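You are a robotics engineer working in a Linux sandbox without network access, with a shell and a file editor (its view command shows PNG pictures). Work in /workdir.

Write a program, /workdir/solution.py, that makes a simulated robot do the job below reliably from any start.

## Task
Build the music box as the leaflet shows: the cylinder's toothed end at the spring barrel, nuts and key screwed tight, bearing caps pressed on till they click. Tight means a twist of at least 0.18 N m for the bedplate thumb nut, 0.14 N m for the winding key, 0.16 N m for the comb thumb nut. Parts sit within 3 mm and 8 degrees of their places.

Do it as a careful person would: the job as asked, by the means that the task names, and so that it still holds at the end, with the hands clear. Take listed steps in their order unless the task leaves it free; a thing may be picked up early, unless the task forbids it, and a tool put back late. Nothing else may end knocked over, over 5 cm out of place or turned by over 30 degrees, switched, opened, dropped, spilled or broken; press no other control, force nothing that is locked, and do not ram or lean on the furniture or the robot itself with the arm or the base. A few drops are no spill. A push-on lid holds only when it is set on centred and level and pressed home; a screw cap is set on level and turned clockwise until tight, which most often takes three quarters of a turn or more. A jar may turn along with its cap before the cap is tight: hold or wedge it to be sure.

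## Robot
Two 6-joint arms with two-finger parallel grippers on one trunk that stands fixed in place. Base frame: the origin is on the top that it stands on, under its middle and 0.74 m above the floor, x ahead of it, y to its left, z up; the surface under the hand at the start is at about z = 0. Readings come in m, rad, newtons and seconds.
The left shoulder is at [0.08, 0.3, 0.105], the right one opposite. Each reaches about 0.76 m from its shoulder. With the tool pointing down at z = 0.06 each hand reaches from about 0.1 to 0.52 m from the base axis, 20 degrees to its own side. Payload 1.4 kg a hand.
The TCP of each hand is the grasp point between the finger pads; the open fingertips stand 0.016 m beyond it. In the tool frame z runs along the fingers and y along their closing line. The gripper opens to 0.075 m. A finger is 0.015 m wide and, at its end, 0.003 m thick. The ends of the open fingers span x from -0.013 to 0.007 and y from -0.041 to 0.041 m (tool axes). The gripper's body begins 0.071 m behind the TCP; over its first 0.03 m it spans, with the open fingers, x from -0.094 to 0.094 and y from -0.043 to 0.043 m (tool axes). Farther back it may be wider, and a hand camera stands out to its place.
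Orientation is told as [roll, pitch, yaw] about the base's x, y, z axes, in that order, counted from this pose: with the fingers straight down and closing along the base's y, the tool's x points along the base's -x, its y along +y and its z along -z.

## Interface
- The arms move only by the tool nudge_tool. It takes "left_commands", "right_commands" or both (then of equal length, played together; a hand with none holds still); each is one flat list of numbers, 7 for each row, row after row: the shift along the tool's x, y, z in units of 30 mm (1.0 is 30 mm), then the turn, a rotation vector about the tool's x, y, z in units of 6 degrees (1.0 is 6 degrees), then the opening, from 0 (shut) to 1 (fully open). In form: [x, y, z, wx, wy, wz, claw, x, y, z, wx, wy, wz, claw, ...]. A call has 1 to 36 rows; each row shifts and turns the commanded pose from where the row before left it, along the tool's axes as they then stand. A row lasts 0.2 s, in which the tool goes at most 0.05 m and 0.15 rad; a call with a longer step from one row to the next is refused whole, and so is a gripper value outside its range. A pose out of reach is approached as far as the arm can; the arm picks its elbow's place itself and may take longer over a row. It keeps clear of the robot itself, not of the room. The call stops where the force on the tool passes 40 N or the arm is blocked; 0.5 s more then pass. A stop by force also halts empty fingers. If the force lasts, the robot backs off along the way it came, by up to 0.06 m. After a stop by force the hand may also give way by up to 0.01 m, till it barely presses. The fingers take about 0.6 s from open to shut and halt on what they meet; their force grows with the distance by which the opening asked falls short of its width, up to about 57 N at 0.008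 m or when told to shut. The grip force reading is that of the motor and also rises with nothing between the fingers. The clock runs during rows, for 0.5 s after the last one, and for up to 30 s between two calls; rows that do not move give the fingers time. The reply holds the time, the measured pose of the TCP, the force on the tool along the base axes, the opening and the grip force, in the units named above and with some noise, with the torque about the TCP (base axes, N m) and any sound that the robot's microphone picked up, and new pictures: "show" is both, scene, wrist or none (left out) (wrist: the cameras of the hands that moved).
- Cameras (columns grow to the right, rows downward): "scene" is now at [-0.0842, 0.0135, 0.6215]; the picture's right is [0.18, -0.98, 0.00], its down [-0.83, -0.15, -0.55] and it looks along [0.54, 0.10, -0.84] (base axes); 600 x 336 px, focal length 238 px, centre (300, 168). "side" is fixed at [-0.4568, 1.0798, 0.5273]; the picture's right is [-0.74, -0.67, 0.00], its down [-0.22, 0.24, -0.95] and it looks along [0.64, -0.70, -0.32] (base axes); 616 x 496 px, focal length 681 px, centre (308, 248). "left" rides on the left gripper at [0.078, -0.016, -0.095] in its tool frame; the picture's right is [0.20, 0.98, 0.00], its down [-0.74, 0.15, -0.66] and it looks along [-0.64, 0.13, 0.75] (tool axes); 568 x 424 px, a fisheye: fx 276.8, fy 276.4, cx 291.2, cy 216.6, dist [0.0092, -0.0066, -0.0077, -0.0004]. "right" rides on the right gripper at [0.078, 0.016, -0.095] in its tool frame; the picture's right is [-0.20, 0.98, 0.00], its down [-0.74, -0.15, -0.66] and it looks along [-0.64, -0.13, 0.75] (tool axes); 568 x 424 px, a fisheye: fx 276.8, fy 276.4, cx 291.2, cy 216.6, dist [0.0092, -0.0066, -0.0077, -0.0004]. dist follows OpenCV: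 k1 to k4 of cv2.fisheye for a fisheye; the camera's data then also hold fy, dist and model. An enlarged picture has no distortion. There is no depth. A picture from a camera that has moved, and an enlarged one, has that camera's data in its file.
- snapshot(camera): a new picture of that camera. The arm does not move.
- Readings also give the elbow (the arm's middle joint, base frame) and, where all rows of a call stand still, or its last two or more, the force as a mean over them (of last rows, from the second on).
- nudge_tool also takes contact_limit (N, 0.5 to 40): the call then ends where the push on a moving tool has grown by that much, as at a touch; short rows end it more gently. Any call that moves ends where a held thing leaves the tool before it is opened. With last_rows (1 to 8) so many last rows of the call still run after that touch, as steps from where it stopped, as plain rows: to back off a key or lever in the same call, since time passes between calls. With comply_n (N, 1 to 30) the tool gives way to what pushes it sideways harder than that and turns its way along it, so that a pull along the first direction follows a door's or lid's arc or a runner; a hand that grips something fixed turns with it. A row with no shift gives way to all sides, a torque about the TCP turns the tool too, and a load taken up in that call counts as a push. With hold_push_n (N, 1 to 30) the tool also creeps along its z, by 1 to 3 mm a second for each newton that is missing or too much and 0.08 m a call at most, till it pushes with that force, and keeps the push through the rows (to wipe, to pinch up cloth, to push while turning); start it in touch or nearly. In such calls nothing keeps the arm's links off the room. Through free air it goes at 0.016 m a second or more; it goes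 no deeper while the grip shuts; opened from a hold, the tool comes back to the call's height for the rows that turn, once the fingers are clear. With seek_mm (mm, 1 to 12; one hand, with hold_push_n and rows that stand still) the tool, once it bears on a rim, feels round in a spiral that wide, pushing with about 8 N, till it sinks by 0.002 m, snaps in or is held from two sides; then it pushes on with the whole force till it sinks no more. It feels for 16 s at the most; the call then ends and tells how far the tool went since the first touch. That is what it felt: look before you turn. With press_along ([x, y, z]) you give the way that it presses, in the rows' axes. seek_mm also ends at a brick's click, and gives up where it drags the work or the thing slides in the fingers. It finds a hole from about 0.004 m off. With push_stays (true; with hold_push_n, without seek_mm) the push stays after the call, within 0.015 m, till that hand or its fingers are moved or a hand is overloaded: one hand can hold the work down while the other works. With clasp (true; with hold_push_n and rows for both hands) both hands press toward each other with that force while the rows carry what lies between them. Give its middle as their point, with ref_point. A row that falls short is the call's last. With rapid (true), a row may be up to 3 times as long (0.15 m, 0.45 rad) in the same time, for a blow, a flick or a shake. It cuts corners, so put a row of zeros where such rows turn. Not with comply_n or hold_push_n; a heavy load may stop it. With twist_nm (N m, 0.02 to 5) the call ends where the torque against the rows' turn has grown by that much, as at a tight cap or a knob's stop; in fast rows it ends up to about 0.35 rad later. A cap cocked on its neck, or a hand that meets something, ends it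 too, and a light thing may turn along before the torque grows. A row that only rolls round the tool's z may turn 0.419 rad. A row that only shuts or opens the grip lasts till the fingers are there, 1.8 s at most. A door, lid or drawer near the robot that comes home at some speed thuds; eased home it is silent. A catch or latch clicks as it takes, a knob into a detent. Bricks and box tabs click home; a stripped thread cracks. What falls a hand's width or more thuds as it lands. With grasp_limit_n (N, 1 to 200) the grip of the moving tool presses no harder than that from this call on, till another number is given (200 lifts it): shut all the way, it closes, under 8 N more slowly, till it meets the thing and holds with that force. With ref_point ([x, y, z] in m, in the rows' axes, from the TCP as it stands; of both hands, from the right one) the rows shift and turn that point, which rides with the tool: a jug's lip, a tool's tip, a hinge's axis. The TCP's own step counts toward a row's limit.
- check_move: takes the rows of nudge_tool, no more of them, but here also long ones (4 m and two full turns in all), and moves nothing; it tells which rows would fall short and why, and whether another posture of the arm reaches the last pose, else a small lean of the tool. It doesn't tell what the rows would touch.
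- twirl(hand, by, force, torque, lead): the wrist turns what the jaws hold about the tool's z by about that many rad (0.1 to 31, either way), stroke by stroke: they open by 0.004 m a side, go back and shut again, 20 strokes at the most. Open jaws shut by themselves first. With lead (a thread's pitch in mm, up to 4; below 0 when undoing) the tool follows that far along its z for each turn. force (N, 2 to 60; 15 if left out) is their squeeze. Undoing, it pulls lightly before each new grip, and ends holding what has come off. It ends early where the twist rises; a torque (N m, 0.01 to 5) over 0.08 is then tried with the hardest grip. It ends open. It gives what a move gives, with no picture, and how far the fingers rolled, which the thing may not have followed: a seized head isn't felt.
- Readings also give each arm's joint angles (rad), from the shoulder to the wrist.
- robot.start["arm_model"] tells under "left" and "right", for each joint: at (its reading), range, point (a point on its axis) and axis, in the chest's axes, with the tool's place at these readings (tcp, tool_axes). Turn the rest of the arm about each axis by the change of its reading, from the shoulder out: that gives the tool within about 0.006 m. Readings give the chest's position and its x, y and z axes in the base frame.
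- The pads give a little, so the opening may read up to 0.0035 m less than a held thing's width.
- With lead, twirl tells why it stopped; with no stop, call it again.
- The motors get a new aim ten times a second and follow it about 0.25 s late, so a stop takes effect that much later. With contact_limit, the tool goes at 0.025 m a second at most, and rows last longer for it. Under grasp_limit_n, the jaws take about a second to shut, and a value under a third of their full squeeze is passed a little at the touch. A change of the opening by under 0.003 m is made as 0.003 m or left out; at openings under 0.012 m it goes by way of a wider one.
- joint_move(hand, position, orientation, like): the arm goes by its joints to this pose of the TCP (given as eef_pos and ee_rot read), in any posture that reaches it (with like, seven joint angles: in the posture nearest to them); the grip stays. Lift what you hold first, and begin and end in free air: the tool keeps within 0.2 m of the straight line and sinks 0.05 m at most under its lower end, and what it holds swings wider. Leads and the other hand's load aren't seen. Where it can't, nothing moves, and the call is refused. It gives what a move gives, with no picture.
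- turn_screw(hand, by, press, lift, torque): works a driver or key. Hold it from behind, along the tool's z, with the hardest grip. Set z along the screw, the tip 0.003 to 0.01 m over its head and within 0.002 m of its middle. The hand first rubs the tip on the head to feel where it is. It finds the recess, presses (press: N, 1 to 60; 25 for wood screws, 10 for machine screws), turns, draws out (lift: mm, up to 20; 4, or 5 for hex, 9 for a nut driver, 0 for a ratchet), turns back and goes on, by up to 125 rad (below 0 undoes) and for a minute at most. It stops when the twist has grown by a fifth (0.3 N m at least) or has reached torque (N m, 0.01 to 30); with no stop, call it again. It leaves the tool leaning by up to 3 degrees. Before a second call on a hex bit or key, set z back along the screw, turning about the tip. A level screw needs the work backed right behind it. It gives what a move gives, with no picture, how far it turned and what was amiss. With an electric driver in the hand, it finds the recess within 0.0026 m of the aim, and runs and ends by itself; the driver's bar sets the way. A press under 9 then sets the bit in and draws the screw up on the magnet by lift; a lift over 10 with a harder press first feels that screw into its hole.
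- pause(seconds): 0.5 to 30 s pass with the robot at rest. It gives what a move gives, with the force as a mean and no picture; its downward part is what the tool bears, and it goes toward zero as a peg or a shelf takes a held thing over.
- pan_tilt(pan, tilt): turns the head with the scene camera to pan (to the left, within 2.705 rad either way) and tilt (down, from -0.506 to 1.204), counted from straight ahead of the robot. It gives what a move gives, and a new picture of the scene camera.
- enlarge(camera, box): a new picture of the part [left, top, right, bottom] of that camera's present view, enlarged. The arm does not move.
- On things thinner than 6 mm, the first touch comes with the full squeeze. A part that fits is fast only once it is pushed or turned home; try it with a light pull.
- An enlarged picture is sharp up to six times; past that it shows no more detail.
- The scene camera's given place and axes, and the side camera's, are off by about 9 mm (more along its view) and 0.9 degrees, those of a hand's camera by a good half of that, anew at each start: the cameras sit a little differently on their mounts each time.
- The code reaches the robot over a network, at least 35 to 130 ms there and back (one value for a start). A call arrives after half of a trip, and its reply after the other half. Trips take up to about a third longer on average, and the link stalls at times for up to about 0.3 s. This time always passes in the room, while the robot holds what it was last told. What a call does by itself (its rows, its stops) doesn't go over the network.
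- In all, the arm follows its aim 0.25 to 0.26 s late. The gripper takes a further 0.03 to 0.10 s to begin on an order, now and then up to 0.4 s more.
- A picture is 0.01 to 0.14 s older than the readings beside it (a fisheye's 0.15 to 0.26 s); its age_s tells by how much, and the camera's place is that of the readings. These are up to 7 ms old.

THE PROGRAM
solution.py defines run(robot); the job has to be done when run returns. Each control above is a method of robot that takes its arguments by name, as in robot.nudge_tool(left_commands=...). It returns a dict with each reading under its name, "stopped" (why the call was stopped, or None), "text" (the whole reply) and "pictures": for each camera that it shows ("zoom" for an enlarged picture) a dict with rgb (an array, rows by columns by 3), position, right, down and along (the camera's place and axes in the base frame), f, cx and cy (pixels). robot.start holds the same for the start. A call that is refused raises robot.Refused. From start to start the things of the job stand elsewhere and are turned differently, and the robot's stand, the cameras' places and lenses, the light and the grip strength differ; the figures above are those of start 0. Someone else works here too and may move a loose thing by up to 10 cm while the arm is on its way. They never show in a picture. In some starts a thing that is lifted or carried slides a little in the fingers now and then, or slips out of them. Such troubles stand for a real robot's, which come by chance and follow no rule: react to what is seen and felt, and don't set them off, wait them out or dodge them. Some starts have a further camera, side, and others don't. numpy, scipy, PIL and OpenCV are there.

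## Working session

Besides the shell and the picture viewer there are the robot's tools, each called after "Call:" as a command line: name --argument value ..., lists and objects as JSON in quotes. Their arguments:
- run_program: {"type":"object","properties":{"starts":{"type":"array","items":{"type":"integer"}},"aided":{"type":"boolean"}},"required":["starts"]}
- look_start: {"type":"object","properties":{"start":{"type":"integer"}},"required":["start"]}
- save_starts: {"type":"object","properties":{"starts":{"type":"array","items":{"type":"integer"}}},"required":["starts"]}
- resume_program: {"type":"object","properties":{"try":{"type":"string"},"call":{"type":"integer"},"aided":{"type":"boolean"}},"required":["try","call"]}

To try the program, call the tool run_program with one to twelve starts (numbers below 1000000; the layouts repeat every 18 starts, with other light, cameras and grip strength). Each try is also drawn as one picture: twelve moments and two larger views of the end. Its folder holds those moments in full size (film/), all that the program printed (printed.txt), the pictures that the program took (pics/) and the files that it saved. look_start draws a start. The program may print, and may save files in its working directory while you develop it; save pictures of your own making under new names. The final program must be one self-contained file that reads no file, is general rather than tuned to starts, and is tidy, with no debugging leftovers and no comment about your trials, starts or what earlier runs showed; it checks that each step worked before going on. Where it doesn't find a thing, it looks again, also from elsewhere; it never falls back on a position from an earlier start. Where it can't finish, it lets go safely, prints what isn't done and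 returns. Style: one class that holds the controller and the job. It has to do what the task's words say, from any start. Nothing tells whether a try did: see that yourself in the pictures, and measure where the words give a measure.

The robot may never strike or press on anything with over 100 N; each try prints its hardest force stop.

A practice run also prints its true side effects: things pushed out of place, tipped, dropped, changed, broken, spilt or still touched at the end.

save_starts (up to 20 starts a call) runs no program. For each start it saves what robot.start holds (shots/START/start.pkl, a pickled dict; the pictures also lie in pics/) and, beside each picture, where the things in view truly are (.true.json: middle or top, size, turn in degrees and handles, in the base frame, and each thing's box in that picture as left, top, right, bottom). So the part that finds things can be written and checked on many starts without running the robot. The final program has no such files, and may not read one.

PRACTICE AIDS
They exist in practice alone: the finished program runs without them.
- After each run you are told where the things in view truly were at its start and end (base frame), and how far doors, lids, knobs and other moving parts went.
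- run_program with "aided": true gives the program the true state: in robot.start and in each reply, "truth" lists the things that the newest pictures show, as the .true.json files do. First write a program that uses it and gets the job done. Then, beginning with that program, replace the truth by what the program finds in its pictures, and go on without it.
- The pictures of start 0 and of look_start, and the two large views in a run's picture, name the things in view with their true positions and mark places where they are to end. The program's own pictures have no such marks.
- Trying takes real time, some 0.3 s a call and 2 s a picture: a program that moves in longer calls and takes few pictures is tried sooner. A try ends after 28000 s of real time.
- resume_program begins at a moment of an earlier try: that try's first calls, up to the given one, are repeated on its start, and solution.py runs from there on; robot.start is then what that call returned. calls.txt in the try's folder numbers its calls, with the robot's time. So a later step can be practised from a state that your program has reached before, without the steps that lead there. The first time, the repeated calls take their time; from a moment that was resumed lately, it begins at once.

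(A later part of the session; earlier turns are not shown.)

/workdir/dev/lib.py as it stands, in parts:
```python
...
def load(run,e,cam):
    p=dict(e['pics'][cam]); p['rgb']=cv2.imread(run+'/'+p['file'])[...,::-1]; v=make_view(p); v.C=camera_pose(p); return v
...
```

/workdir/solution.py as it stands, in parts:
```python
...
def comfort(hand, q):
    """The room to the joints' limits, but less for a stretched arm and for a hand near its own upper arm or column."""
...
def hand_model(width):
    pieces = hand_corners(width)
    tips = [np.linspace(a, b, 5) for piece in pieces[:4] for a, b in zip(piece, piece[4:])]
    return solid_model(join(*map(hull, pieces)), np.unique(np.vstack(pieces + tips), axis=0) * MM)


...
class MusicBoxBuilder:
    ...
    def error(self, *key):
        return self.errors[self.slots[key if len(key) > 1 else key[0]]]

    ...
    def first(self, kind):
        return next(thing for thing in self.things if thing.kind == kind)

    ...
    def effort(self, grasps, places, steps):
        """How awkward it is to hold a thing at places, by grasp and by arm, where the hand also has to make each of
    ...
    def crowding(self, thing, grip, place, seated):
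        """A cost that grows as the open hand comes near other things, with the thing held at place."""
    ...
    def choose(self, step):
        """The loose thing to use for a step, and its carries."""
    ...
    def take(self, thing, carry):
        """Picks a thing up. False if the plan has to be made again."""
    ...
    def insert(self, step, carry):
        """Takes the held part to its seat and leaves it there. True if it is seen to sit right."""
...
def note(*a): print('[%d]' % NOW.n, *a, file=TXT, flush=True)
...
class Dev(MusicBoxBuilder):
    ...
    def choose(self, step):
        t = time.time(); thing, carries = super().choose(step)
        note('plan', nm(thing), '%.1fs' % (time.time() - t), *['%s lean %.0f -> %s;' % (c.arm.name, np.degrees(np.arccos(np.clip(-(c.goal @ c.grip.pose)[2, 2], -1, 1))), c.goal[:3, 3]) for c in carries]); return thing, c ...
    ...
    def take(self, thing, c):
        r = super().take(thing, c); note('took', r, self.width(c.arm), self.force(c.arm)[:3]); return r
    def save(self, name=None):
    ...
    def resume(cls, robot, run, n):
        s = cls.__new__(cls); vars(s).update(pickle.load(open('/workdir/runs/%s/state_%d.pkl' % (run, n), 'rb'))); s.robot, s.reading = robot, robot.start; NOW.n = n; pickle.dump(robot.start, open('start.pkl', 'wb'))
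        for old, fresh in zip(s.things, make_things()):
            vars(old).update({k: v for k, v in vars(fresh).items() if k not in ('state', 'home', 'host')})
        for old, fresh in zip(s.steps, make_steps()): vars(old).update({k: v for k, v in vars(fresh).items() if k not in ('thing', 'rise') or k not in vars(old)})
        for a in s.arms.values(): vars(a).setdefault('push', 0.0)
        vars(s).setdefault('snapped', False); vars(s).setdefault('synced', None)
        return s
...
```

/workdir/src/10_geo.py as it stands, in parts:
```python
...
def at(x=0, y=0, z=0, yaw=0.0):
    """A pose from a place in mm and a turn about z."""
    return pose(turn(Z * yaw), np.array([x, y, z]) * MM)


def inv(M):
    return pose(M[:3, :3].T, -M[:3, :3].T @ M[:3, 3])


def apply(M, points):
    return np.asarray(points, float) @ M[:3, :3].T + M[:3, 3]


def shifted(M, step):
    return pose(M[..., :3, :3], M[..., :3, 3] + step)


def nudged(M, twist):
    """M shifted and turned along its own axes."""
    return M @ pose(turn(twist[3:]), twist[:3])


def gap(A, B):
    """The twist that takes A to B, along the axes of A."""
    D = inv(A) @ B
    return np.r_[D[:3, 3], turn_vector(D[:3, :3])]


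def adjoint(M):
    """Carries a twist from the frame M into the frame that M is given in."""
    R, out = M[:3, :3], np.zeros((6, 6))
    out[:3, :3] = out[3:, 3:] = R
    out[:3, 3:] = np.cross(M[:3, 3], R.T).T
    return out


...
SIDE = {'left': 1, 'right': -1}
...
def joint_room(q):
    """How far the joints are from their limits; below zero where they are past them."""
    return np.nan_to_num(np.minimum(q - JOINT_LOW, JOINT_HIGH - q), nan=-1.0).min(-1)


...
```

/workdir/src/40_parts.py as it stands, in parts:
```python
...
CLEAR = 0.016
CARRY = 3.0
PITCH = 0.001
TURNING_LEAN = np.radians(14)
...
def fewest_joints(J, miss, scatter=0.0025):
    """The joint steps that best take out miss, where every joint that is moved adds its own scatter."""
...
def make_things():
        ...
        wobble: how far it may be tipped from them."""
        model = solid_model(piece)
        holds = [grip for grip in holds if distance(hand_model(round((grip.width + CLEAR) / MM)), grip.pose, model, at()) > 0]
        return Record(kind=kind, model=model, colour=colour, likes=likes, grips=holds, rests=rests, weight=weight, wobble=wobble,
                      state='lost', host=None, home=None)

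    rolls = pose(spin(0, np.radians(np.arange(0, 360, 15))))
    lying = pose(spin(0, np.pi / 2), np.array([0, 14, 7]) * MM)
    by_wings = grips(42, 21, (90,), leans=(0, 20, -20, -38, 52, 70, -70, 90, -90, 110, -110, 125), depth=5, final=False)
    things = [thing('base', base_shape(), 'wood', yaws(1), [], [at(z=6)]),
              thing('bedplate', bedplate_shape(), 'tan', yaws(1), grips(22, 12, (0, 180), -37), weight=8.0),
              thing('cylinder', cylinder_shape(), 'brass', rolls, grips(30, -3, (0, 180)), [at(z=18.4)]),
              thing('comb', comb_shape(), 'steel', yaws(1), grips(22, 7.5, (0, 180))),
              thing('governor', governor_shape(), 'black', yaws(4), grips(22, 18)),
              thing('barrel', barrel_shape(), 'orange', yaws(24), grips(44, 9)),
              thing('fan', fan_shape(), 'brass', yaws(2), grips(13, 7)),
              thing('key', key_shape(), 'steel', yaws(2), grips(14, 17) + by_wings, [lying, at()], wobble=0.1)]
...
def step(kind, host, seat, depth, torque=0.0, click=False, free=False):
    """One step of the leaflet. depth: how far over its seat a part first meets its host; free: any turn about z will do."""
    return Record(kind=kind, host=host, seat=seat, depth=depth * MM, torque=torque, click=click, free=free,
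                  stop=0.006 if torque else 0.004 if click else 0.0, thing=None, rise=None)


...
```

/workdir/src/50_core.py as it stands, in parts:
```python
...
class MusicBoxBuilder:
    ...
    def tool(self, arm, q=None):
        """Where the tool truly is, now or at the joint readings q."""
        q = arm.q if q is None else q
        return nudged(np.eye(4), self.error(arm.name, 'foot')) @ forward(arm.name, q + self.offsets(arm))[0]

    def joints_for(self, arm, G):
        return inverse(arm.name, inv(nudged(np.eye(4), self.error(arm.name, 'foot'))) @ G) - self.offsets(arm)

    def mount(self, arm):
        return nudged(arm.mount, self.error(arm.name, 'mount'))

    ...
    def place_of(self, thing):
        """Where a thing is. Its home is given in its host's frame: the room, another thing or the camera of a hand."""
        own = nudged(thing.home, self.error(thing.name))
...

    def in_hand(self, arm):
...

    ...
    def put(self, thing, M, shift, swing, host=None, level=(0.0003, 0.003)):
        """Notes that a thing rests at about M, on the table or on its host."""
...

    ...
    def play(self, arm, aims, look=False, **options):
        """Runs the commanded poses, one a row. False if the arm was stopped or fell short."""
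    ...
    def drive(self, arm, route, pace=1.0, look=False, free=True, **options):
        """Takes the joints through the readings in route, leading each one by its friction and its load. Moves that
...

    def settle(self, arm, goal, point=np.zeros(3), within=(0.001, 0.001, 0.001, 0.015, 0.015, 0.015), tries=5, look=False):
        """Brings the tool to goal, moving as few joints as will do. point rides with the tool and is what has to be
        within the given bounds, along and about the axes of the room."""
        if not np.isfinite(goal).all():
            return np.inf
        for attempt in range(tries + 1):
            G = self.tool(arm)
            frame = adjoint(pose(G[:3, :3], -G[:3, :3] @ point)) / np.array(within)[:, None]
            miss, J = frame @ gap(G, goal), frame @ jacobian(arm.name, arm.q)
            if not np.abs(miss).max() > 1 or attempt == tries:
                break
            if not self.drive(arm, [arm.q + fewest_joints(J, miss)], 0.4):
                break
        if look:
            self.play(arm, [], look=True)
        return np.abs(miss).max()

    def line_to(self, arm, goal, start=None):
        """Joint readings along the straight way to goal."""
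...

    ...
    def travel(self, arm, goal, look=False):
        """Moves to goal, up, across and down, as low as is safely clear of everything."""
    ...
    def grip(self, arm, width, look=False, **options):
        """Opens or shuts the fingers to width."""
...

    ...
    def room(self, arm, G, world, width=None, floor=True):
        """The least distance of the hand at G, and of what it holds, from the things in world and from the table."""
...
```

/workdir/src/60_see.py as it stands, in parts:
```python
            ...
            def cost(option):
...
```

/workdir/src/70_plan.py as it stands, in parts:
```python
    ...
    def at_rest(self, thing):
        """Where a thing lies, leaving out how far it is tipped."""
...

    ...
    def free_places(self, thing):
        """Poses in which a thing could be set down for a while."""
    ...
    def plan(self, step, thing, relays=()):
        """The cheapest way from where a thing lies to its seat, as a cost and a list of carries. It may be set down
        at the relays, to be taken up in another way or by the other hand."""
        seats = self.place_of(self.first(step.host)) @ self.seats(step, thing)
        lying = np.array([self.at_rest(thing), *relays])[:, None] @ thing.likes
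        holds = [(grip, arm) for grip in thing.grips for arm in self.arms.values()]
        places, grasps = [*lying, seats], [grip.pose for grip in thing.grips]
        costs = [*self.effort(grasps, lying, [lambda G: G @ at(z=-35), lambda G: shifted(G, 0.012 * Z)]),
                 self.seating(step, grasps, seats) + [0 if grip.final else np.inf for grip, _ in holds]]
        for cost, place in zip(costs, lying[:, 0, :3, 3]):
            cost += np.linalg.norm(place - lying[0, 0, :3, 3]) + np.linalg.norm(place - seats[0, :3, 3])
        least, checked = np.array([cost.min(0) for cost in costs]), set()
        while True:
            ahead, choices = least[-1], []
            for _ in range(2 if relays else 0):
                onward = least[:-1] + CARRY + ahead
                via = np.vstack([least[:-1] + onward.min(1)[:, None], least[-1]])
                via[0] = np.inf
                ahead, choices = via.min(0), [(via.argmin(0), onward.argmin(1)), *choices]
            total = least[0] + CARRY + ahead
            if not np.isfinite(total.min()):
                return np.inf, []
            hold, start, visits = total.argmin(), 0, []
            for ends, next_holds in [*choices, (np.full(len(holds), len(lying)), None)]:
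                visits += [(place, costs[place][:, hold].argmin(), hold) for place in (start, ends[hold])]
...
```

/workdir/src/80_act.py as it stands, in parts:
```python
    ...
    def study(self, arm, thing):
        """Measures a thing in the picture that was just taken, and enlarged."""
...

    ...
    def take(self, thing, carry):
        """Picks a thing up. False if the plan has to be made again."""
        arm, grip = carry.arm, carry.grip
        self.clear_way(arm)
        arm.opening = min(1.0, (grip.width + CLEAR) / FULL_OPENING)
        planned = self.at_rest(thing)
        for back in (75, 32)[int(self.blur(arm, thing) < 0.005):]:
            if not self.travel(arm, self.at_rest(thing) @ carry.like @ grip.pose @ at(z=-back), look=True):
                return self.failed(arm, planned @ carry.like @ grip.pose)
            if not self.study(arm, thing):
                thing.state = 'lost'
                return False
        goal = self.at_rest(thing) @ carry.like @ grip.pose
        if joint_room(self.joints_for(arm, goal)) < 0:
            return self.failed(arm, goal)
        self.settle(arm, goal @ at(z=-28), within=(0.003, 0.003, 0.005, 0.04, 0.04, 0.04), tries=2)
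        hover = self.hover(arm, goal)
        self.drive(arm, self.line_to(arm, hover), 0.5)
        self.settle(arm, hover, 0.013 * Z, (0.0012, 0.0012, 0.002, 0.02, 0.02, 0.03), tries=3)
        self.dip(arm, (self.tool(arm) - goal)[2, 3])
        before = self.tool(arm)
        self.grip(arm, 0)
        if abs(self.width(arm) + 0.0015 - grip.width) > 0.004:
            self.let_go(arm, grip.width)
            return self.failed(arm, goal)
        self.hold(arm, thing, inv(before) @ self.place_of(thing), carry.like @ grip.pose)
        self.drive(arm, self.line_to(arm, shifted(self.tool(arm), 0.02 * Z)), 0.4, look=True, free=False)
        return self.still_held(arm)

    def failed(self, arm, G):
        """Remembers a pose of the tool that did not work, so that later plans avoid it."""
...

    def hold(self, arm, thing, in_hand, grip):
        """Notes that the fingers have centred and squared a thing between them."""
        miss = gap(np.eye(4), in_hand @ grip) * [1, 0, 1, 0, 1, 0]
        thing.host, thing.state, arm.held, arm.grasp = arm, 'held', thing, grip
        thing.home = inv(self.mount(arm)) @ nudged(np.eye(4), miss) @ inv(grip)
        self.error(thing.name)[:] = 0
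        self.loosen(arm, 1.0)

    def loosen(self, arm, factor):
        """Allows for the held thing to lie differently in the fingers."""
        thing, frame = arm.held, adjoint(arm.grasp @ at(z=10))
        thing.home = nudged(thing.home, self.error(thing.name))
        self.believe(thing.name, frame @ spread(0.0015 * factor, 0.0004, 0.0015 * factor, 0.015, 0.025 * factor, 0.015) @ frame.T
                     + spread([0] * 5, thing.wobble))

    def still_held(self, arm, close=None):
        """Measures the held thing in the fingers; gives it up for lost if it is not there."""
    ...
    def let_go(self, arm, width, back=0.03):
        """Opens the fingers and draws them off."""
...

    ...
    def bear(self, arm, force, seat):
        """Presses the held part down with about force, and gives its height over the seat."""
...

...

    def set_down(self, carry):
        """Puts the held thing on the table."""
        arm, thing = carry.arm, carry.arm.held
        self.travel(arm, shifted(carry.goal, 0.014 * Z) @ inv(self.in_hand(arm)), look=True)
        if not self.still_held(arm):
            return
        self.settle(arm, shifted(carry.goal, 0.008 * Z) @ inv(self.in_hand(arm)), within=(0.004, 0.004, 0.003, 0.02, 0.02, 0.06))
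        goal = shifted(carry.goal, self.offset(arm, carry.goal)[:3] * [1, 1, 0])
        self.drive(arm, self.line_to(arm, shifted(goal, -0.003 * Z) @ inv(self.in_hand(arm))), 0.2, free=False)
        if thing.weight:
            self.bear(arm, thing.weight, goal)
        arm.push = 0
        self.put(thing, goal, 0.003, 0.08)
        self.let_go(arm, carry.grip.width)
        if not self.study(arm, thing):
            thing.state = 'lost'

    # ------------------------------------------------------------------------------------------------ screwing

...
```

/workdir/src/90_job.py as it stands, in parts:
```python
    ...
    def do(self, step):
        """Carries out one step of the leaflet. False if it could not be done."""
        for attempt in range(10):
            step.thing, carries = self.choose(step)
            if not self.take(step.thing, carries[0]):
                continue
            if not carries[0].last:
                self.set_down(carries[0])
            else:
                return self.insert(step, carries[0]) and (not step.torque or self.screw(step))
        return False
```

View /workdir/start0/pics/000_scene.png

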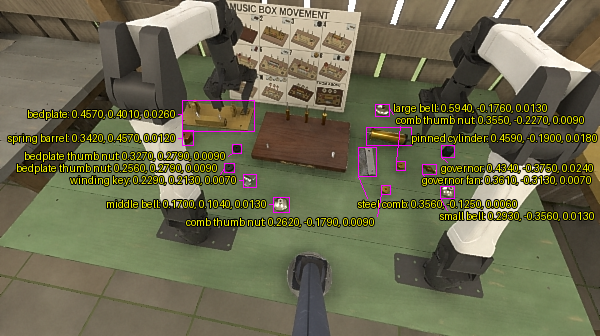

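```bash
cd /workdir && python3 - <<'EOF'
import re
def sub(path, old, new):
    s=open(path).read(); assert s.count(old)==1,(path,old,s.count(old)); open(path,'w').write(s.replace(old,new))
sub('src/50_core.py',"""        within the given bounds, along and about the axes of the room.\"\"\"
        if not np.isfinite(goal).all():
            return np.inf
""","""        within the given bounds, along and about the axes of the room. Gives what is left, in units of those bounds.\"\"\"
        end = self.joints_for(arm, goal)
        if joint_room(end) < -0.02 or np.abs(end - arm.q).max() > 0.4:
            return np.inf
""")
sub('src/50_core.py',"""            if not self.drive(arm, [arm.q + fewest_joints(J, miss)], 0.4):
                break
        if look:
            self.play(arm, [], look=True)
        return""","""            change = fewest_joints(J, miss)
            if not self.drive(arm, [arm.q + change if np.abs(change).max() < 0.1 else self.joints_for(arm, goal)], 0.4):
                break
        return""")
sub('src/50_core.py',"0.015, 0.015, 0.015), tries=5, look=False):","0.015, 0.015, 0.015), tries=5):")
sub('src/40_parts.py',"leans=(0, 20, -20, -38, 52, 70, -70, 90, -90, 110, -110, 125)","leans=(0, 20, -20, -41, 55, 70, -70, 90, -90, 110, -110, 125)")
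sub('src/40_parts.py',"CARRY = 3.0\n","CARRY, NO_WAY = 3.0, 60.0\n")
sub('src/70_plan.py',"""        holds = [(grip, arm) for grip in thing.grips for arm in self.arms.values()]
        places, grasps = [*lying, seats], [grip.pose for grip in thing.grips]
""","""        present = [thing.host.grip, Record(pose=inv(self.in_hand(thing.host)))] if thing.state == 'held' else []
        present = [Record(pose=grip.pose, width=present[0].width, final=False) for grip in present]
        holds = [(grip, arm) for grip in present + thing.grips for arm in self.arms.values()]
        places, grasps = [*lying, seats], [grip.pose for grip in present + thing.grips]
""")
sub('src/70_plan.py',"""        least, checked = np.array([cost.min(0) for cost in costs]), set()
""","""        if present:
            costs[0][:] = np.inf
            costs[0][0, list(SIDE).index(thing.host.name):4:2] = CARRY, 0
        least, checked = np.array([cost.min(0) for cost in costs]), {(0, 0, hold) for hold in range(2 * len(present))}
""")
sub('src/70_plan.py',"via = np.vstack([least[:-1] + onward.min(1)[:, None], least[-1]])","via = np.vstack([least[:-1] + onward.min(1).clip(None, NO_WAY)[:, None], least[-1]])")
sub('src/80_act.py',"self.hold(arm, thing, inv(before) @ self.place_of(thing), carry.like @ grip.pose)","self.hold(arm, thing, inv(before) @ self.place_of(thing), Record(pose=carry.like @ grip.pose, width=grip.width))")
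sub('src/80_act.py',"""        miss = gap(np.eye(4), in_hand @ grip) * [1, 0, 1, 0, 1, 0]
        thing.host, thing.state, arm.held, arm.grasp = arm, 'held', thing, grip
        thing.home = inv(self.mount(arm)) @ nudged(np.eye(4), miss) @ inv(grip)
""","""        miss = gap(np.eye(4), in_hand @ grip.pose) * [1, 0, 1, 0, 1, 0]
        thing.host, thing.state, arm.held, arm.grip = arm, 'held', thing, grip
        thing.home = inv(self.mount(arm)) @ nudged(np.eye(4), miss) @ inv(grip.pose)
""")
sub('src/80_act.py',"adjoint(arm.grasp @ at(z=10))","adjoint(arm.grip.pose @ at(z=10))")
s=open('src/80_act.py').read()
a=s.index("    def set_down(self, carry):"); b=s.index("    # ------------------------------------------------------------------------------------------------ screwing")
s=s[:a]+'''    def set_down(self, arm, step):
        """Puts the held thing on the table, where it can best be taken up again for a step."""
        thing = arm.held
        for _ in range(4):
            carries = self.plan(step, thing, self.free_places(thing))[1]
            if not carries:
                break
            goal = carries[0].goal @ carries[0].grip.pose
            if self.travel(arm, shifted(goal, 0.014 * Z), look=True):
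                if not self.still_held(arm):
                    return
                if self.settle(arm, shifted(goal, 0.008 * Z), within=(0.004, 0.004, 0.003, 0.02, 0.02, 0.06)) < 3:
                    break
            self.failed(arm, goal)
        self.land(arm)

    def land(self, arm):
        """Lowers the held thing until it rests on what is under it, and lets it go."""
        thing, world, G = arm.held, self.world(), self.tool(arm)
        while (room := self.room(arm, G, world)) > 0.0003:
            G = shifted(G, -room * Z)
        self.drive(arm, self.line_to(arm, shifted(G, -0.003 * Z)), 0.2, free=False)
        if thing.weight:
            self.bear(arm, thing.weight, G)
        arm.push, M = 0, self.at_rest(thing)
        self.put(thing, shifted(M, -apply(M, thing.model.points)[:, 2].min() * Z), 0.003, 0.08, level=(0.001, 0.003))
        self.let_go(arm, arm.grip.width)
        if not self.study(arm, thing):
            thing.state = 'lost'

'''+s[b:]
open('src/80_act.py','w').write(s)
sub('src/90_job.py',"self.set_down(carries[0])","self.set_down(carries[0].arm, step)")
EOF
cat dev/t_plan.py; cat dev/lib.py dev/build.py; cat dev/replay.py
```

```text
import sys,os,pickle,json; os.chdir('/tmp'); exec(open('/workdir/solution.py').read())
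class R: pass
r=R(); r.start=pickle.load(open('/workdir/shots/13/start.pkl','rb')); s=Dev(r)
s.table_map=pickle.load(open('/workdir/runs/012_start13/state_206.pkl','rb'))['table_map']
B=[e for e in pickle.load(open('/workdir/runs/012_start13/log.pkl','rb')) if 'things' in e][-1]['things']['base'][1]; print(B[:3,3])
s.put(s.base,at(*(B[:2,3]/MM),6,np.arctan2(B[1,0],B[0,0])),0.01,0.02)
use_truth(s,json.load(open('/workdir/shots/13/pics/000_scene.true.json'))['things'])
print([(t.kind,len(t.grips)) for t in s.things])
for step in s.steps:
    th,c=s.choose(step); s.put(th,step.seat,0.001,0.01,s.first(step.host))
print(open('trace.txt').read())
"""dev access to the sources + tools"""
import glob, pickle, sys, os
for _f in sorted(glob.glob('/workdir/src/[0-4]*.py')): exec(compile(open(_f).read(),_f,'exec'))
from mont import montage
np.set_printoptions(precision=2,suppress=True,linewidth=170)
def load(run,e,cam):
    p=dict(e['pics'][cam]); p['rgb']=cv2.imread(run+'/'+p['file'])[...,::-1]; v=make_view(p); v.C=camera_pose(p); return v
def draw(view,items,cover=(),sc=1,im=None,crop=None):
    im=cv2.resize(np.ascontiguousarray(view.rgb[...,::-1]),None,fx=sc,fy=sc,interpolation=cv2.INTER_CUBIC) if im is None else im; allp=[]
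    for k,(piece,M) in enumerate(items):
        S=visible_edges(piece,M,view,cover); col=[(0,0,255),(255,255,0),(255,0,255),(0,255,255)][k%4]; allp.append(S.pixels*sc)
        for (u,v),n in zip(S.pixels*sc-0.5,S.across*max(1,sc)): cv2.line(im,(int(16*(u-n[1]*1.5)),int(16*(v+n[0]*1.5))),(int(16*(u+n[1]*1.5)),int(16*(v-n[0]*1.5))),col,1,cv2.LINE_AA,4)
    if crop and len(allp[0]):
        c=(allp[0].min(0)+allp[0].max(0))/2; im=cv2.getRectSubPix(im,(crop,crop),(float(round(c[0]))+.5*(crop%2==0),float(round(c[1]))+.5*(crop%2==0)))
    return im
def bundle(make,par,free,groups,L=3,iters=3,verbose=True,psig=2.0):
    """groups: Records with M (camera frame), M0, doubt, views, cover, optional arg. make(par,arg)."""
    par=dict(par); p0=dict(par); nf=len(free)
    for it in range(iters):
        per=[]; cache={}
        for g in groups:
            a=getattr(g,'arg',None)
            if a not in cache:
                sh0=make(par,a); vs=[make({**par,k:par[k]+0.02},a) for k in free]
                cache[a]=(sh0,[v if len(v.edges)==len(sh0.edges) else sh0 for v in vs])
            sh,var=cache[a]; Js=[];Jd=[];r=[];w=[]; eye=inv(g.M)[:3,3]; O=[outline_of(v,eye)[0] for v in var]
            for p in g.views:
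                S=visible_edges(sh,g.M,p,g.cover)
                if len(S.weight)==0: continue
                d,q=match_edges(p,S,L)
                Jd.append(np.stack([((o[S.index]-S.points)*S.gain).sum(1)/0.02 for o in O],1)); Js.append(np.c_[S.gain,np.cross(S.points,S.gain)]); r.append(d); w.append(q*S.weight)
            per.append([np.vstack(Js),np.clip(np.vstack(Jd),-60,60),np.concatenate(r),np.concatenate(w),np.zeros(6)] if Js else [np.zeros((0,6)),np.zeros((0,nf)),np.zeros(0),np.zeros(0),np.zeros(6)])
        y=np.zeros(nf)
        for c in (L,L*0.5,max(0.6,L*0.25),max(0.6,L*0.15)):
            H=np.eye(nf)/psig**2; b=np.array([p0[k]-par[k] for k in free])/psig**2; keep=[]
            for g,(J,D,r,w,x) in zip(groups,per):
                e=r-J@x-D@y; k=w/(1+(e/c)**2)**2; W0=np.linalg.inv(g.doubt); x0=gap(g.M0,g.M)
                A=np.linalg.inv(J.T@(J*k[:,None])+W0); B=J.T@(D*k[:,None]); a=J.T@(k*r)-W0@x0
                H+=D.T@(D*k[:,None])-B.T@A@B; b+=D.T@(k*r)-B.T@A@a; keep.append((A,B,a))
            y=np.linalg.solve(H,b)
            for q,(A,B,a) in zip(per,keep): q[4]=A@(a-B@y)
        for g,q in zip(groups,per): g.M=nudged(g.M,q[4]); e=q[2]-q[0]@q[4]-q[1]@y; g.share=((np.abs(e)<1.2)*(q[3]>0)).mean() if len(e) else 0
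        for k,v in zip(free,y): par[k]+=v
    e=np.concatenate([(r-J@x-D@y)[w>0] for J,D,r,w,x in per]); sd=np.sqrt(np.diag(np.linalg.inv(H)))
    if verbose: print('mad %.2f'%np.median(np.abs(e)),' '.join('%s=%.2f(%.2f)'%(k,par[k],s) for k,s in zip(free,sd)))
    return par
import sys,glob
s=''.join(open(f).read().rstrip('\n')+('\n\n\n' if f[-12:] and int(f.split('/')[-1][:2])<50 else '\n\n') for f in sorted(glob.glob('/workdir/src/[0-9]*.py')))
if len(sys.argv)>1:
    if 'def run(' in s: s=s[:s.index('def run(')]
    s+=''.join(open('/workdir/dev/%s.py'%n).read()+'\n' for n in ('harness','probe',sys.argv[1]))
open('/workdir/solution.py','w').write(s.rstrip('\n')+'\n'); compile(s,'s','exec')
"""exec'd helper: Replay(run) feeds logged replies to the present solution.py (open loop)."""
import sys,os,pickle,json,glob
os.makedirs('/tmp/rp',exist_ok=True); os.chdir('/tmp/rp'); sys.path.insert(0,'/workdir/dev')
exec(compile(open('/workdir/solution.py').read(),'solution.py','exec'))
from mont import montage
class Diverged(Exception): pass
class Replay:
    class Refused(Exception): pass
    def __init__(s,run,start=None,stop=10**9):
        s.dir=sorted(glob.glob('/workdir/runs/%s*'%run))[0]; s.log=pickle.load(open(s.dir+'/log.pkl','rb')); s.k=0; s.stop=stop
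        if start is None: s.start=pickle.load(open(s.dir+'/start.pkl','rb'))
        else:
            s.start=[e for e in s.log if e['n']<=start and 'left_eef_pos' in e][-1]; s.k=[e['n'] for e in s.log].index(start)+1
    def reply(s,e):
        return dict(e,pictures={c:dict(p,rgb=cv2.imread(s.dir+'/'+p['file'])[...,::-1].copy()) for c,p in e['pics'].items()})
    def __getattr__(s,name):
        def call(**kw):
            e=s.log[s.k]; s.k+=1
            if e['name']!=name or e['n']>s.stop: raise Diverged('%d: %s vs logged %s'%(e['n'],name,e['name']))
            return s.reply(e)
        return call
def draw(view,items,cover=(),sc=1,crop=None):
    im=cv2.resize(np.ascontiguousarray(view.rgb[...,::-1]),None,fx=sc,fy=sc,interpolation=cv2.INTER_CUBIC); allp=[]
    for k,(piece,M) in enumerate(items):
        S=visible_edges(piece,M,view,cover); col=[(0,0,255),(255,255,0),(255,0,255),(0,255,255)][k%4]; allp.append(S.pixels*sc)
        for (u,v),n in zip(S.pixels*sc-0.5,S.across): cv2.line(im,(int(16*(u-n[1]*1.5)),int(16*(v+n[0]*1.5))),(int(16*(u+n[1]*1.5)),int(16*(v-n[0]*1.5))),col,1,cv2.LINE_AA,4)
    if crop and len(allp[0]):
        c=(allp[0].min(0)+allp[0].max(0))/2; im=cv2.getRectSubPix(im,(crop,crop),(float(round(c[0]))+.5,float(round(c[1]))+.5))
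    return im
```

```bash
cd /workdir && grep -n "def set_down\|def land\|arm.grip\b\|NO_WAY" src/*.py | head -20; ls runs/032_start13/*.pkl runs/030_start13/*.pkl
cat > dev/x_e.py <<'EOF'
def run(robot):
    s = Dev.resume(robot,'030_start13',491)
    try:
        s.put(s.first('key'),s.place_of(s.first('key')),0.003,0.05)
        step=s.steps[12]
        for attempt in range(6):
            step.thing, carries = s.choose(step)
            assert s.take(step.thing, carries[0])
            if carries[0].last: break
            s.set_down(carries[0].arm, step); s.save('relay'); assert step.thing.state=='loose'
        note('inserted',s.insert(step,carries[0])); s.save('key')
    finally: s.save()
EOF
python3 dev/build.py x_e
cat > dev/t_key.py <<'EOF'
import sys,os,pickle,json,time; os.chdir('/tmp'); exec(open('/workdir/solution.py').read())
class R: pass
for run,n in (('030_start13',491),('032_start13',507)):
    r=R(); r.start=[e for e in pickle.load(open('/workdir/runs/%s/log.pkl'%run,'rb')) if e['n']<=n and 'left_eef_pos' in e][-1]
    s=Dev.resume(r,run,n); k=s.first('key'); step=s.steps[12]; print(run,s.place_of(k)[:3],len(k.grips))
    t=time.time(); cost,cs=s.plan(step,k,s.free_places(k)); print('cost',cost,time.time()-t)
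    P=s.at_rest(k)
    for c in cs:
        for G in (P@c.like@c.grip.pose,c.goal@c.grip.pose):
            q=s.joints_for(c.arm,G); print(c.arm.name,G[:3,3],'lean %.0f'%np.degrees(np.arccos(-G[2,2])),q,'room %.2f'%comfort(c.arm.name,q))
        P=c.goal
EOF
python3 dev/t_key.py
```

```text
src/40_parts.py:5:CARRY, NO_WAY = 3.0, 60.0
src/70_plan.py:89:                via = np.vstack([least[:-1] + onward.min(1).clip(None, NO_WAY)[:, None], least[-1]])
src/80_act.py:61:        thing.host, thing.state, arm.held, arm.grip = arm, 'held', thing, grip
src/80_act.py:68:        thing, frame = arm.held, adjoint(arm.grip.pose @ at(z=10))
src/80_act.py:206:    def set_down(self, arm, step):
src/80_act.py:222:    def land(self, arm):
src/80_act.py:232:        self.let_go(arm, arm.grip.width)
runs/030_start13/log.pkl
runs/030_start13/start.pkl
runs/030_start13/state_375.pkl
runs/030_start13/state_404.pkl
runs/030_start13/state_443.pkl
runs/030_start13/state_491.pkl
runs/032_start13/log.pkl
runs/032_start13/start.pkl
runs/032_start13/state_507.pkl
runs/032_start13/state_524.pkl
030_start13 [[-0.21  0.   -0.98  0.28]
 [-0.98 -0.    0.21  0.27]
 [ 0.    1.    0.    0.01]] 20
cost 16.521165288359263 0.8374114036560059
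left [0.26 0.28 0.02] lean 0 [-0.12 -0.03  2.29  0.84 -0.   -0.04] room 0.21
left [0.34 0.38 0.02] lean 0 [ 0.13  0.17  2.07  0.86  0.   -1.14] room 0.49
left [0.33 0.38 0.02] lean 35 [ 0.78  0.28  2.19  0.79 -0.58  1.31] room 0.52
left [0.33 0.37 0.03] lean 55 [ 0.66 -0.21  2.59  0.22 -0.85 -0.92] room 0.46
left [0.34 0.37 0.03] lean 0 [ 0.13 -0.    2.21  0.9   0.   -2.18] room -0.13
left [0.4  0.18 0.09] lean 0 [-0.21  0.31  1.6   1.18 -0.01  1.57] room 0.34Traceback (most recent call last):
  File "/workdir/dev/t_key.py", line 5, in <module>
    s=Dev.resume(r,run,n); k=s.first('key'); step=s.steps[12]; print(run,s.place_of(k)[:3],len(k.grips))
  File "<string>", line 1758, in resume
  File "<string>", line 716, in make_steps
TypeError: 'types.SimpleNamespace' object is not callable
```

```bash
cd /workdir && cat > dev/t_key.py <<'EOF'
import sys,os,pickle,json,time; os.chdir('/tmp'); exec(open('/workdir/solution.py').read())
class R: pass
for run,n in (('032_start13',507),):
    r=R(); r.start=[e for e in pickle.load(open('/workdir/runs/%s/log.pkl'%run,'rb')) if e['n']<=n and 'left_eef_pos' in e][-1]
    s=Dev.resume(r,run,n); k=s.first('key'); st=s.steps[12]; print(run,s.place_of(k)[:3],len(k.grips))
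    def show():
        t=time.time(); cost,cs=s.plan(st,k,s.free_places(k)); print('cost',cost,time.time()-t)
        for c in cs:
            G=c.goal@c.grip.pose
            q=s.joints_for(c.arm,G); print(c.arm.name,G[:3,3],'lean %.0f'%np.degrees(np.arccos(-G[2,2])),q,'room %.2f'%comfort(c.arm.name,q))
        return cs
    c=show()[0]; arm=c.arm
    G=s.at_rest(k)@c.like@c.grip.pose; arm.q=s.joints_for(arm,G)
    s.hold(arm,k,inv(G)@s.place_of(k),Record(pose=c.like@c.grip.pose,width=c.grip.width)); show()
    for tw in ([0,0,0,0.12,0,0],[0,0,0,-0.12,0,0],[0,0,0,0,0.1,0.1]):
        s.error(k.name)[:]=tw; show()
EOF
python3 dev/t_key.py; grep -v "see . b[ae]" runs/032_start13/trace.txt | head -60
```

```text
032_start13 [[-0.85 -0.13 -0.51  0.35]
 [-0.5  -0.08  0.86  0.36]
 [-0.15  0.99 -0.    0.01]] 20
cost 12.056854742186994 0.5912537574768066
left [0.33 0.37 0.03] lean 55 [ 0.66 -0.2   2.6   0.22 -0.85 -0.91] room 0.45
left [0.4  0.18 0.09] lean 0 [-0.21  0.32  1.6   1.19 -0.    1.57] room 0.34
cost 10.415612592789007 0.6361253261566162
left [0.33 0.37 0.03] lean 55 [ 0.66 -0.2   2.6   0.22 -0.85 -0.91] room 0.45
left [0.4  0.18 0.09] lean 0 [-0.21  0.32  1.6   1.19 -0.    1.57] room 0.34
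cost 13.413459666680565 0.5797476768493652
left [0.33 0.37 0.03] lean 55 [ 0.66 -0.2   2.6   0.22 -0.85 -0.91] room 0.45
left [0.4  0.18 0.09] lean 0 [-0.21  0.32  1.6   1.19 -0.    1.57] room 0.34
cost 9.717521273762989 0.5894458293914795
left [0.33 0.37 0.03] lean 48 [ 0.58 -0.2   2.53  0.31 -0.71 -0.88] room 0.52
left [0.4  0.18 0.09] lean 0 [-0.21  0.32  1.6   1.19 -0.    1.57] room 0.34
cost 10.410528773046602 0.6481127738952637
left [0.34 0.36 0.03] lean 55 [-0.16 -0.18  2.58  0.21  0.86  0.87] room 0.47
left [0.4  0.18 0.09] lean 0 [-0.21  0.32  1.6   1.19 -0.    1.57] room 0.34
[491] plan key#7 0.8s left lean 0 -> [0.35 0.36 0.01]; left lean 52 -> [0.34 0.37 0.  ]; left lean 0 -> [0.4  0.18 0.06];
[493]   see l key#7 0.80 n252 s2.2 [-0.8  0.3 -1.9 -3.6  4.   7.8]
[494]   settle 1 calls 0.3 [-1.  -0.4 -0.5]
[496]   settle 1 calls 0.9 [ 1.  -0.4 -0.6]
[500]   see l key#7 0.74 n216 s0.5 [-0.   0.3 -0.3 -4.1  4.7  3.1]
[500] took True 0.0409 [ 0.4 -1.2 -2.2]
[502]   see l key#7 0.71 n216 s0.4 [ 0.   0.  -0.1  1.8  2.3 -0.7]
[503]   settle 1 calls 0.3 [-0.2 -1.   0.3]
[507]   see l key#7 0.76 n251 s2.2 [  -1.5   -0.2   -1.5   76.9 -127.4    6.7]
[507] CHECKPOINT relay clock 719.1 real 23
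[507] plan key#7 0.5s left lean 52 -> [0.34 0.37 0.  ]; left lean 0 -> [0.4  0.18 0.06];
[509]   see l key#7 0.58 n259 s2.1 [-1.  -2.6 -0.8  3.8 -6.   2.7]
[510]   settle 1 calls 0.6 [-1.5  1.9 -0.9]
[512]   settle 1 calls 0.7 [ 0.8 -0.1 -0.3]
[516]   see l key#7 0.57 n196 s1.5 [ -0.5  -0.2  -0.8  -0.8  -5.2 -24. ]
[516] took True 0.0406 [-0.8  1.1 -3. ]
[517]   see l key#7 0.64 n194 s0.9 [-0.   0.1 -0.2  2.9 22.5  3.5]
[520] TEXT left hand out of reach, approached as far as the arm can: row 2 (row 2: joint 4, 6 at its end (1 is at the shoulder); short by 0.018 m and 0.035 rad)
[521]   settle 4 calls 38.2 [111.  -91.8 117.9]
[522] TEXT heard: thud
[524]   MISS left key#7 share 0.13 n 70
[524]   MISS left key#7 share 0.36 n 87
[524] CHECKPOINT relay clock 752.0 real 65
```

Call:
resume_program --try "030_start13" --call 491 --aided true

```text
start 13: the program crashed; ended at 811 s after 94 calls; force stops 0; side effects: none; picture: runs/033_start13/film.png
truly, at the start (base frame, m): bedplate middle [0.47, 0.385, 0.026], turned -90.0 degrees; spring barrel middle [0.325, 0.488, 0.012], turned -151.0 degrees; pinned cylinder middle [0.495, -0.203, 0.018], turned -83.0 degrees; steel comb middle [0.388, -0.162, 0.006], turned -110.0 degrees; governor middle [0.208, -0.264, 0.024], turned 76.0 degrees; governor fan middle [0.156, 0.028, 0.007], turned -105.0 degrees; large bell middle [0.313, -0.282, 0.013], turned -112.0 degrees; middle bell middle [0.593, -0.409, 0.013], turned -107.0 degrees; small bell middle [0.228, 0.009, 0.013], turned 158.0 degrees; bedplate thumb nut middle [0.358, 0.271, 0.009], turned 93.0 degrees; bedplate thumb nut middle [0.291, 0.421, 0.009], turned -2.0 degrees; winding key middle [0.269, 0.277, 0.007], turned -102.0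 degrees; bearing cap middle [0.216, 0.346, 0.008], turned -38.0 degrees; bearing cap middle [0.171, 0.442, 0.008], turned -92.0 degrees; comb thumb nut middle [0.411, -0.312, 0.009], turned 144.0 degrees; comb thumb nut middle [0.409, -0.422, 0.009], turned 104.0 degrees
truly, at the end (base frame, m): bedplate middle [0.375, 0.08, 0.055], turned -90.0 degrees; spring barrel middle [0.402, 0.18, 0.046], turned 150.0 degrees; pinned cylinder middle [0.389, 0.08, 0.058], turned -90.0 degrees; steel comb middle [0.349, 0.08, 0.063], turned -90.0 degrees; governor middle [0.402, -0.022, 0.058], turned 90.0 degrees; governor fan middle [0.402, -0.022, 0.071], turned 180.0 degrees; large bell middle [0.462, 0.142, 0.088], turned 26.0 degrees; middle bell middle [0.593, -0.409, 0.013], turned -107.0 degrees; small bell middle [0.228, 0.009, 0.013], turned 158.0 degrees; bedplate thumb nut middle [0.358, 0.271, 0.009], turned 93.0 degrees; bedplate thumb nut middle [0.338, 0.18, 0.043], turned -83.0 degrees; winding key middle [0.338, 0.369, 0.007], turned -150.0 degrees; bearing cap middle [0.388, 0.014, 0.076], turned -92.0 degrees; bearing cap middle [0.388, 0.146, 0.076], turned -89.0 degrees; comb thumb nut middle [0.411, -0.312, 0.009], turned 144.0 degrees; comb thumb nut middle [0.409, -0.422, 0.009], turned 104.0 degrees
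Traceback (most recent call last):
  File "solution.py", line 1809, in run
    note('inserted',s.insert(step,carries[0])); s.save('key')
                    ~~~~~~~~^^^^^^^^^^^^^^^^^
  File "solution.py", line 1509, in insert
    arm, thing, variant = carry.arm, step.thing, self.best_seat(carry.arm, step, carry.grip.width)
                                                 ~~~~~~~~~~~~~~^^^^^^^^^^^^^^^^^^^^^^^^^^^^^^^^^^^
  File "solution.py", line 1271, in best_seat
    grip = Record(pose=inv(self.in_hand(arm)), width=width)
                           ~~~~~~~~~~~~^^^^^
  File "solution.py", line 795, in in_hand
    return inv(self.tool(arm)) @ self.place_of(arm.held)
                                 ~~~~~~~~~~~~~^^^^^^^^^^
  File "solution.py", line 789, in place_of
    own = nudged(thing.home, self.error(thing.name))
                 ^^^^^^^^^^
AttributeError: 'NoneType' object has no attribute 'home'
```

```bash
cd /workdir && cat runs/033*/trace.txt | grep -v "see . b[ae]"
```

```text
[491] plan key#7 0.8s left lean 0 -> [0.35 0.36 0.01]; left lean 55 -> [0.34 0.37 0.  ]; left lean 0 -> [0.4  0.18 0.06];
[493]   see l key#7 0.80 n252 s2.0 [-0.9  0.5 -1.7 -1.4  4.3  7.9]
[494]   settle 1 calls 0.2 [-0.7 -0.2  0.6]
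[496]   settle 1 calls 0.4 [-0.4  0.1 -0.9]
[500]   see l key#7 0.72 n214 s0.5 [ 0.3  0.2 -0.1  4.2  2.3  2.7]
[500] took True 0.0409 [-0.3  0.8 -4. ]
[502]   see l key#7 0.66 n216 s0.3 [-0.   0.  -0.1  1.3  2.3 -1.8]
[503]   settle 1 calls 0.6 [ 0.8 -2.5  0.2]
[507]   see l key#7 0.73 n262 s2.1 [  0.3   0.5  -1.8 -77.8 144.2  -1. ]
[507] CHECKPOINT relay clock 721.0 real 24
[507] plan key#7 0.6s left lean 0 -> [0.35 0.36 0.01]; left lean 55 -> [0.34 0.37 0.  ]; left lean 0 -> [0.4  0.18 0.06];
[509]   see l key#7 0.74 n261 s1.4 [ 0.4  0.6 -0.3  2.8  1.4  0.4]
[509]   settle 0 calls 0.9 [-0.2  2.4  4.4]
[511]   settle 1 calls 0.4 [ 0.4 -0.3  0.2]
[515]   see l key#7 0.71 n220 s1.6 [  0.2  -0.1   0.1 -75.1 136.   -3.5]
[515] took True 0.0406 [ 0.5  0.8 -3.7]
[517]   see l key#7 0.69 n220 s0.3 [-0.   0.1  0.1  1.   2.  -2.2]
[518]   settle 1 calls 0.4 [-0.  -1.7 -0.3]
[522]   see l key#7 0.76 n261 s2.1 [ -0.5   0.2  -1.7 -73.8 141.   -0.5]
[522] CHECKPOINT relay clock 738.1 real 40
[522] plan key#7 0.5s left lean 0 -> [0.35 0.36 0.01]; left lean 55 -> [0.34 0.37 0.  ]; left lean 0 -> [0.4  0.18 0.06];
[524]   see l key#7 0.77 n261 s0.8 [ 0.4 -0.3 -0.1  3.7  3.1 -2.1]
[525]   settle 1 calls 0.3 [-0.3  0.4  1.4]
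[527]   settle 1 calls 0.4 [-0.   0.2 -0.2]
[531]   see l key#7 0.68 n220 s1.7 [ -0.2   0.4  -0.2 -69.  139.7  -8.6]
[531] took True 0.0408 [ 0.4  1.4 -3.3]
[533]   see l key#7 0.75 n220 s0.4 [ 0.   0.  -0.   1.1  1.1 -3.8]
[534]   settle 1 calls 0.2 [-0.7 -0.9  0. ]
[538]   see l key#7 0.77 n261 s2.0 [ -0.3  -0.2  -1.5 -76.  142.6  -2.5]
[538] CHECKPOINT relay clock 757.0 real 58
[538] plan key#7 0.6s left lean 0 -> [0.35 0.36 0.01]; left lean 55 -> [0.34 0.37 0.  ]; left lean 0 -> [0.4  0.18 0.06];
[540]   see l key#7 0.76 n263 s1.0 [ 0.6 -0.1 -0.1  3.   1.5 -1.1]
[541]   settle 1 calls 0.2 [ 0.1 -0.2  1.2]
[543]   settle 1 calls 0.5 [ 0.6  0.2 -0.3]
[547]   see l key#7 0.68 n220 s1.7 [  0.2  -0.2   0.3 -71.4 139.5  -5.5]
[547] took True 0.0406 [ 0.1  0.  -3.6]
[549]   see l key#7 0.70 n220 s0.3 [ 0.   0.  -0.   0.9  2.3 -2.4]
[550]   settle 1 calls 0.7 [-1.   0.1 -1.4]
[554]   see l key#7 0.73 n261 s2.0 [ -0.9   0.5  -1.5 -75.  142.3  -2.3]
[554] CHECKPOINT relay clock 774.9 real 76
[554] plan key#7 0.6s left lean 0 -> [0.35 0.36 0.01]; left lean 55 -> [0.34 0.37 0.  ]; left lean 0 -> [0.4  0.18 0.06];
[556]   see l key#7 0.74 n261 s1.2 [ 0.8 -0.4 -0.2  4.8  1.2 -0.1]
[557]   settle 1 calls 0.3 [-0.8  0.3  0.5]
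[559]   settle 1 calls 0.8 [ 1.   0.3 -0.2]
[563]   see l key#7 0.63 n218 s2.1 [  0.2  -0.7   0.7 -71.3 139.9 -18.9]
[563] took True 0.0408 [ 0.  -0.6 -3.5]
[565]   see l key#7 0.66 n218 s0.7 [ 0.  -0.1 -0.1 -0.8  3.4 -7.9]
[566]   settle 1 calls 0.3 [-0.4  0.5  0.9]
[570]   see l key#7 0.76 n261 s1.9 [ -0.1  -0.2  -1.3 -73.6 140.2  -2.6]
[570] CHECKPOINT relay clock 793.9 real 94
[570] plan key#7 0.5s left lean 0 -> [0.35 0.36 0.01]; left lean 55 -> [0.34 0.37 0.  ]; left lean 0 -> [0.4  0.18 0.06];
[572]   see l key#7 0.71 n263 s0.9 [ 0.6  0.1  0.2  1.7  2.4 -2. ]
[573]   settle 1 calls 0.3 [-1.  -0.5  0.4]
[574]   settle 0 calls 0.7 [ 0.8 -0.4  1.3]
[578]   see l key#7 0.68 n220 s1.6 [  0.1  -0.    0.2 -71.4 137.3  -3.5]
[578] took True 0.0406 [ 0.3 -0.3 -3.2]
[580]   see l key#7 0.69 n220 s0.3 [ 0.   0.  -0.  -0.2  1.  -2.1]
[581]   settle 1 calls 0.2 [-0.6 -0.5 -0.3]
[585]   see l key#7 0.74 n261 s2.1 [ -0.4   0.8  -1.6 -76.2 143.7   0.4]
[585] CHECKPOINT relay clock 810.5 real 111
```

```bash
cd /workdir && cat > dev/t_key.py <<'EOF'
import sys,os,pickle,json,time; os.chdir('/tmp'); exec(open('/workdir/solution.py').read())
class R: pass
for run,n in (('033_start13',507),('033_start13',522),('032_start13',507)):
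    r=R(); r.start=[e for e in pickle.load(open('/workdir/runs/%s/log.pkl'%run,'rb')) if e['n']<=n and 'left_eef_pos' in e][-1]
    s=Dev.resume(r,run,n); k=s.first('key'); st=s.steps[12]; print(run,s.at_rest(k)[:3,3]*1e3,len(k.grips))
    arm=s.arms['left']
    for g in k.grips:
        for like in k.likes:
            P=s.at_rest(k)@like
            e=s.effort([g.pose],P[None],[lambda G: G @ at(z=-35), lambda G: shifted(G, 0.012 * Z)])[0,0]
            G=P@g.pose
            if G[2,2]<-0.5 and g.width>0.03:
                hand=hand_model(58)
                print('lean %.0f'%np.degrees(np.arccos(-G[2,2])),'low %.1f'%(apply(G,hand.points)[:,2].min()*1e3),'eff %.2f'%e,'crowd %.2f'%s.crowding(k,g,P,False), s.joints_for(arm,G))
EOF
python3 dev/t_key.py
```

```text
033_start13 [347.32 356.18   6.  ] 20
lean 49 low -2.7 eff inf crowd 0.00 [ 0.66  0.19  2.18  0.88 -0.84 -1.73]
lean 35 low 0.2 eff inf crowd 0.00 [ 0.77  0.28  2.2   0.79 -0.58  1.31]
lean 20 low 0.3 eff inf crowd 0.00 [ 0.65  0.16  2.21  0.78 -0.34  1.48]
lean 20 low -1.2 eff inf crowd 0.00 [ 0.34  0.08  2.16  0.8  -0.34 -1.34]
lean 0 low 1.0 eff 0.29 crowd 0.00 [0.43 0.09 2.17 0.85 0.01 1.7 ]
lean 0 low 1.0 eff 0.22 crowd 0.00 [ 0.13  0.17  2.08  0.86  0.   -1.14]
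lean 20 low -1.2 eff inf crowd 0.00 [0.21 0.16 2.07 0.99 0.34 1.94]
lean 20 low 0.3 eff inf crowd 0.00 [-0.04  0.36  1.95  0.99  0.29 -0.94]
lean 35 low -2.2 eff inf crowd 0.00 [0.06 0.3  1.96 1.15 0.54 2.16]
033_start13 [345.53 357.71   6.02] 20
lean 49 low -2.7 eff inf crowd 0.00 [ 0.66  0.19  2.18  0.9  -0.83 -1.74]
lean 35 low 0.2 eff inf crowd 0.00 [ 0.78  0.29  2.19  0.8  -0.57  1.3 ]
lean 20 low 0.3 eff inf crowd 0.00 [ 0.65  0.16  2.21  0.79 -0.33  1.47]
lean 20 low -1.2 eff inf crowd 0.00 [ 0.35  0.08  2.17  0.8  -0.34 -1.35]
lean 0 low 1.0 eff 0.28 crowd 0.00 [0.44 0.09 2.17 0.85 0.01 1.69]
lean 0 low 1.0 eff 0.22 crowd 0.00 [ 0.14  0.16  2.09  0.86  0.   -1.14]
lean 20 low -1.2 eff inf crowd 0.00 [0.22 0.16 2.08 0.98 0.34 1.93]
lean 20 low 0.3 eff inf crowd 0.00 [-0.03  0.35  1.96  0.98  0.3  -0.95]
lean 35 low -2.2 eff inf crowd 0.00 [0.07 0.29 1.97 1.14 0.54 2.15]
032_start13 [345.56 356.75   6.85] 20
lean 49 low -1.9 eff inf crowd 0.00 [ 0.66  0.18  2.19  0.88 -0.83 -1.72]
lean 35 low 1.0 eff 1.45 crowd 0.00 [ 0.78  0.28  2.21  0.79 -0.58  1.32]
lean 20 low 1.1 eff 0.62 crowd 0.00 [ 0.65  0.15  2.22  0.78 -0.33  1.49]
lean 20 low -0.3 eff inf crowd 0.00 [ 0.35  0.07  2.17  0.8  -0.33 -1.33]
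lean 0 low 1.8 eff 0.30 crowd 0.00 [0.44 0.08 2.17 0.85 0.01 1.71]
lean 0 low 1.8 eff 0.22 crowd 0.00 [ 0.13  0.16  2.08  0.86  0.01 -1.13]
lean 20 low -0.3 eff inf crowd 0.00 [0.21 0.16 2.08 0.99 0.34 1.95]
lean 20 low 1.1 eff 0.66 crowd 0.00 [-0.04  0.35  1.96  0.99  0.3  -0.93]
lean 35 low -1.4 eff inf crowd 0.00 [0.07 0.29 1.97 1.15 0.54 2.17]
```

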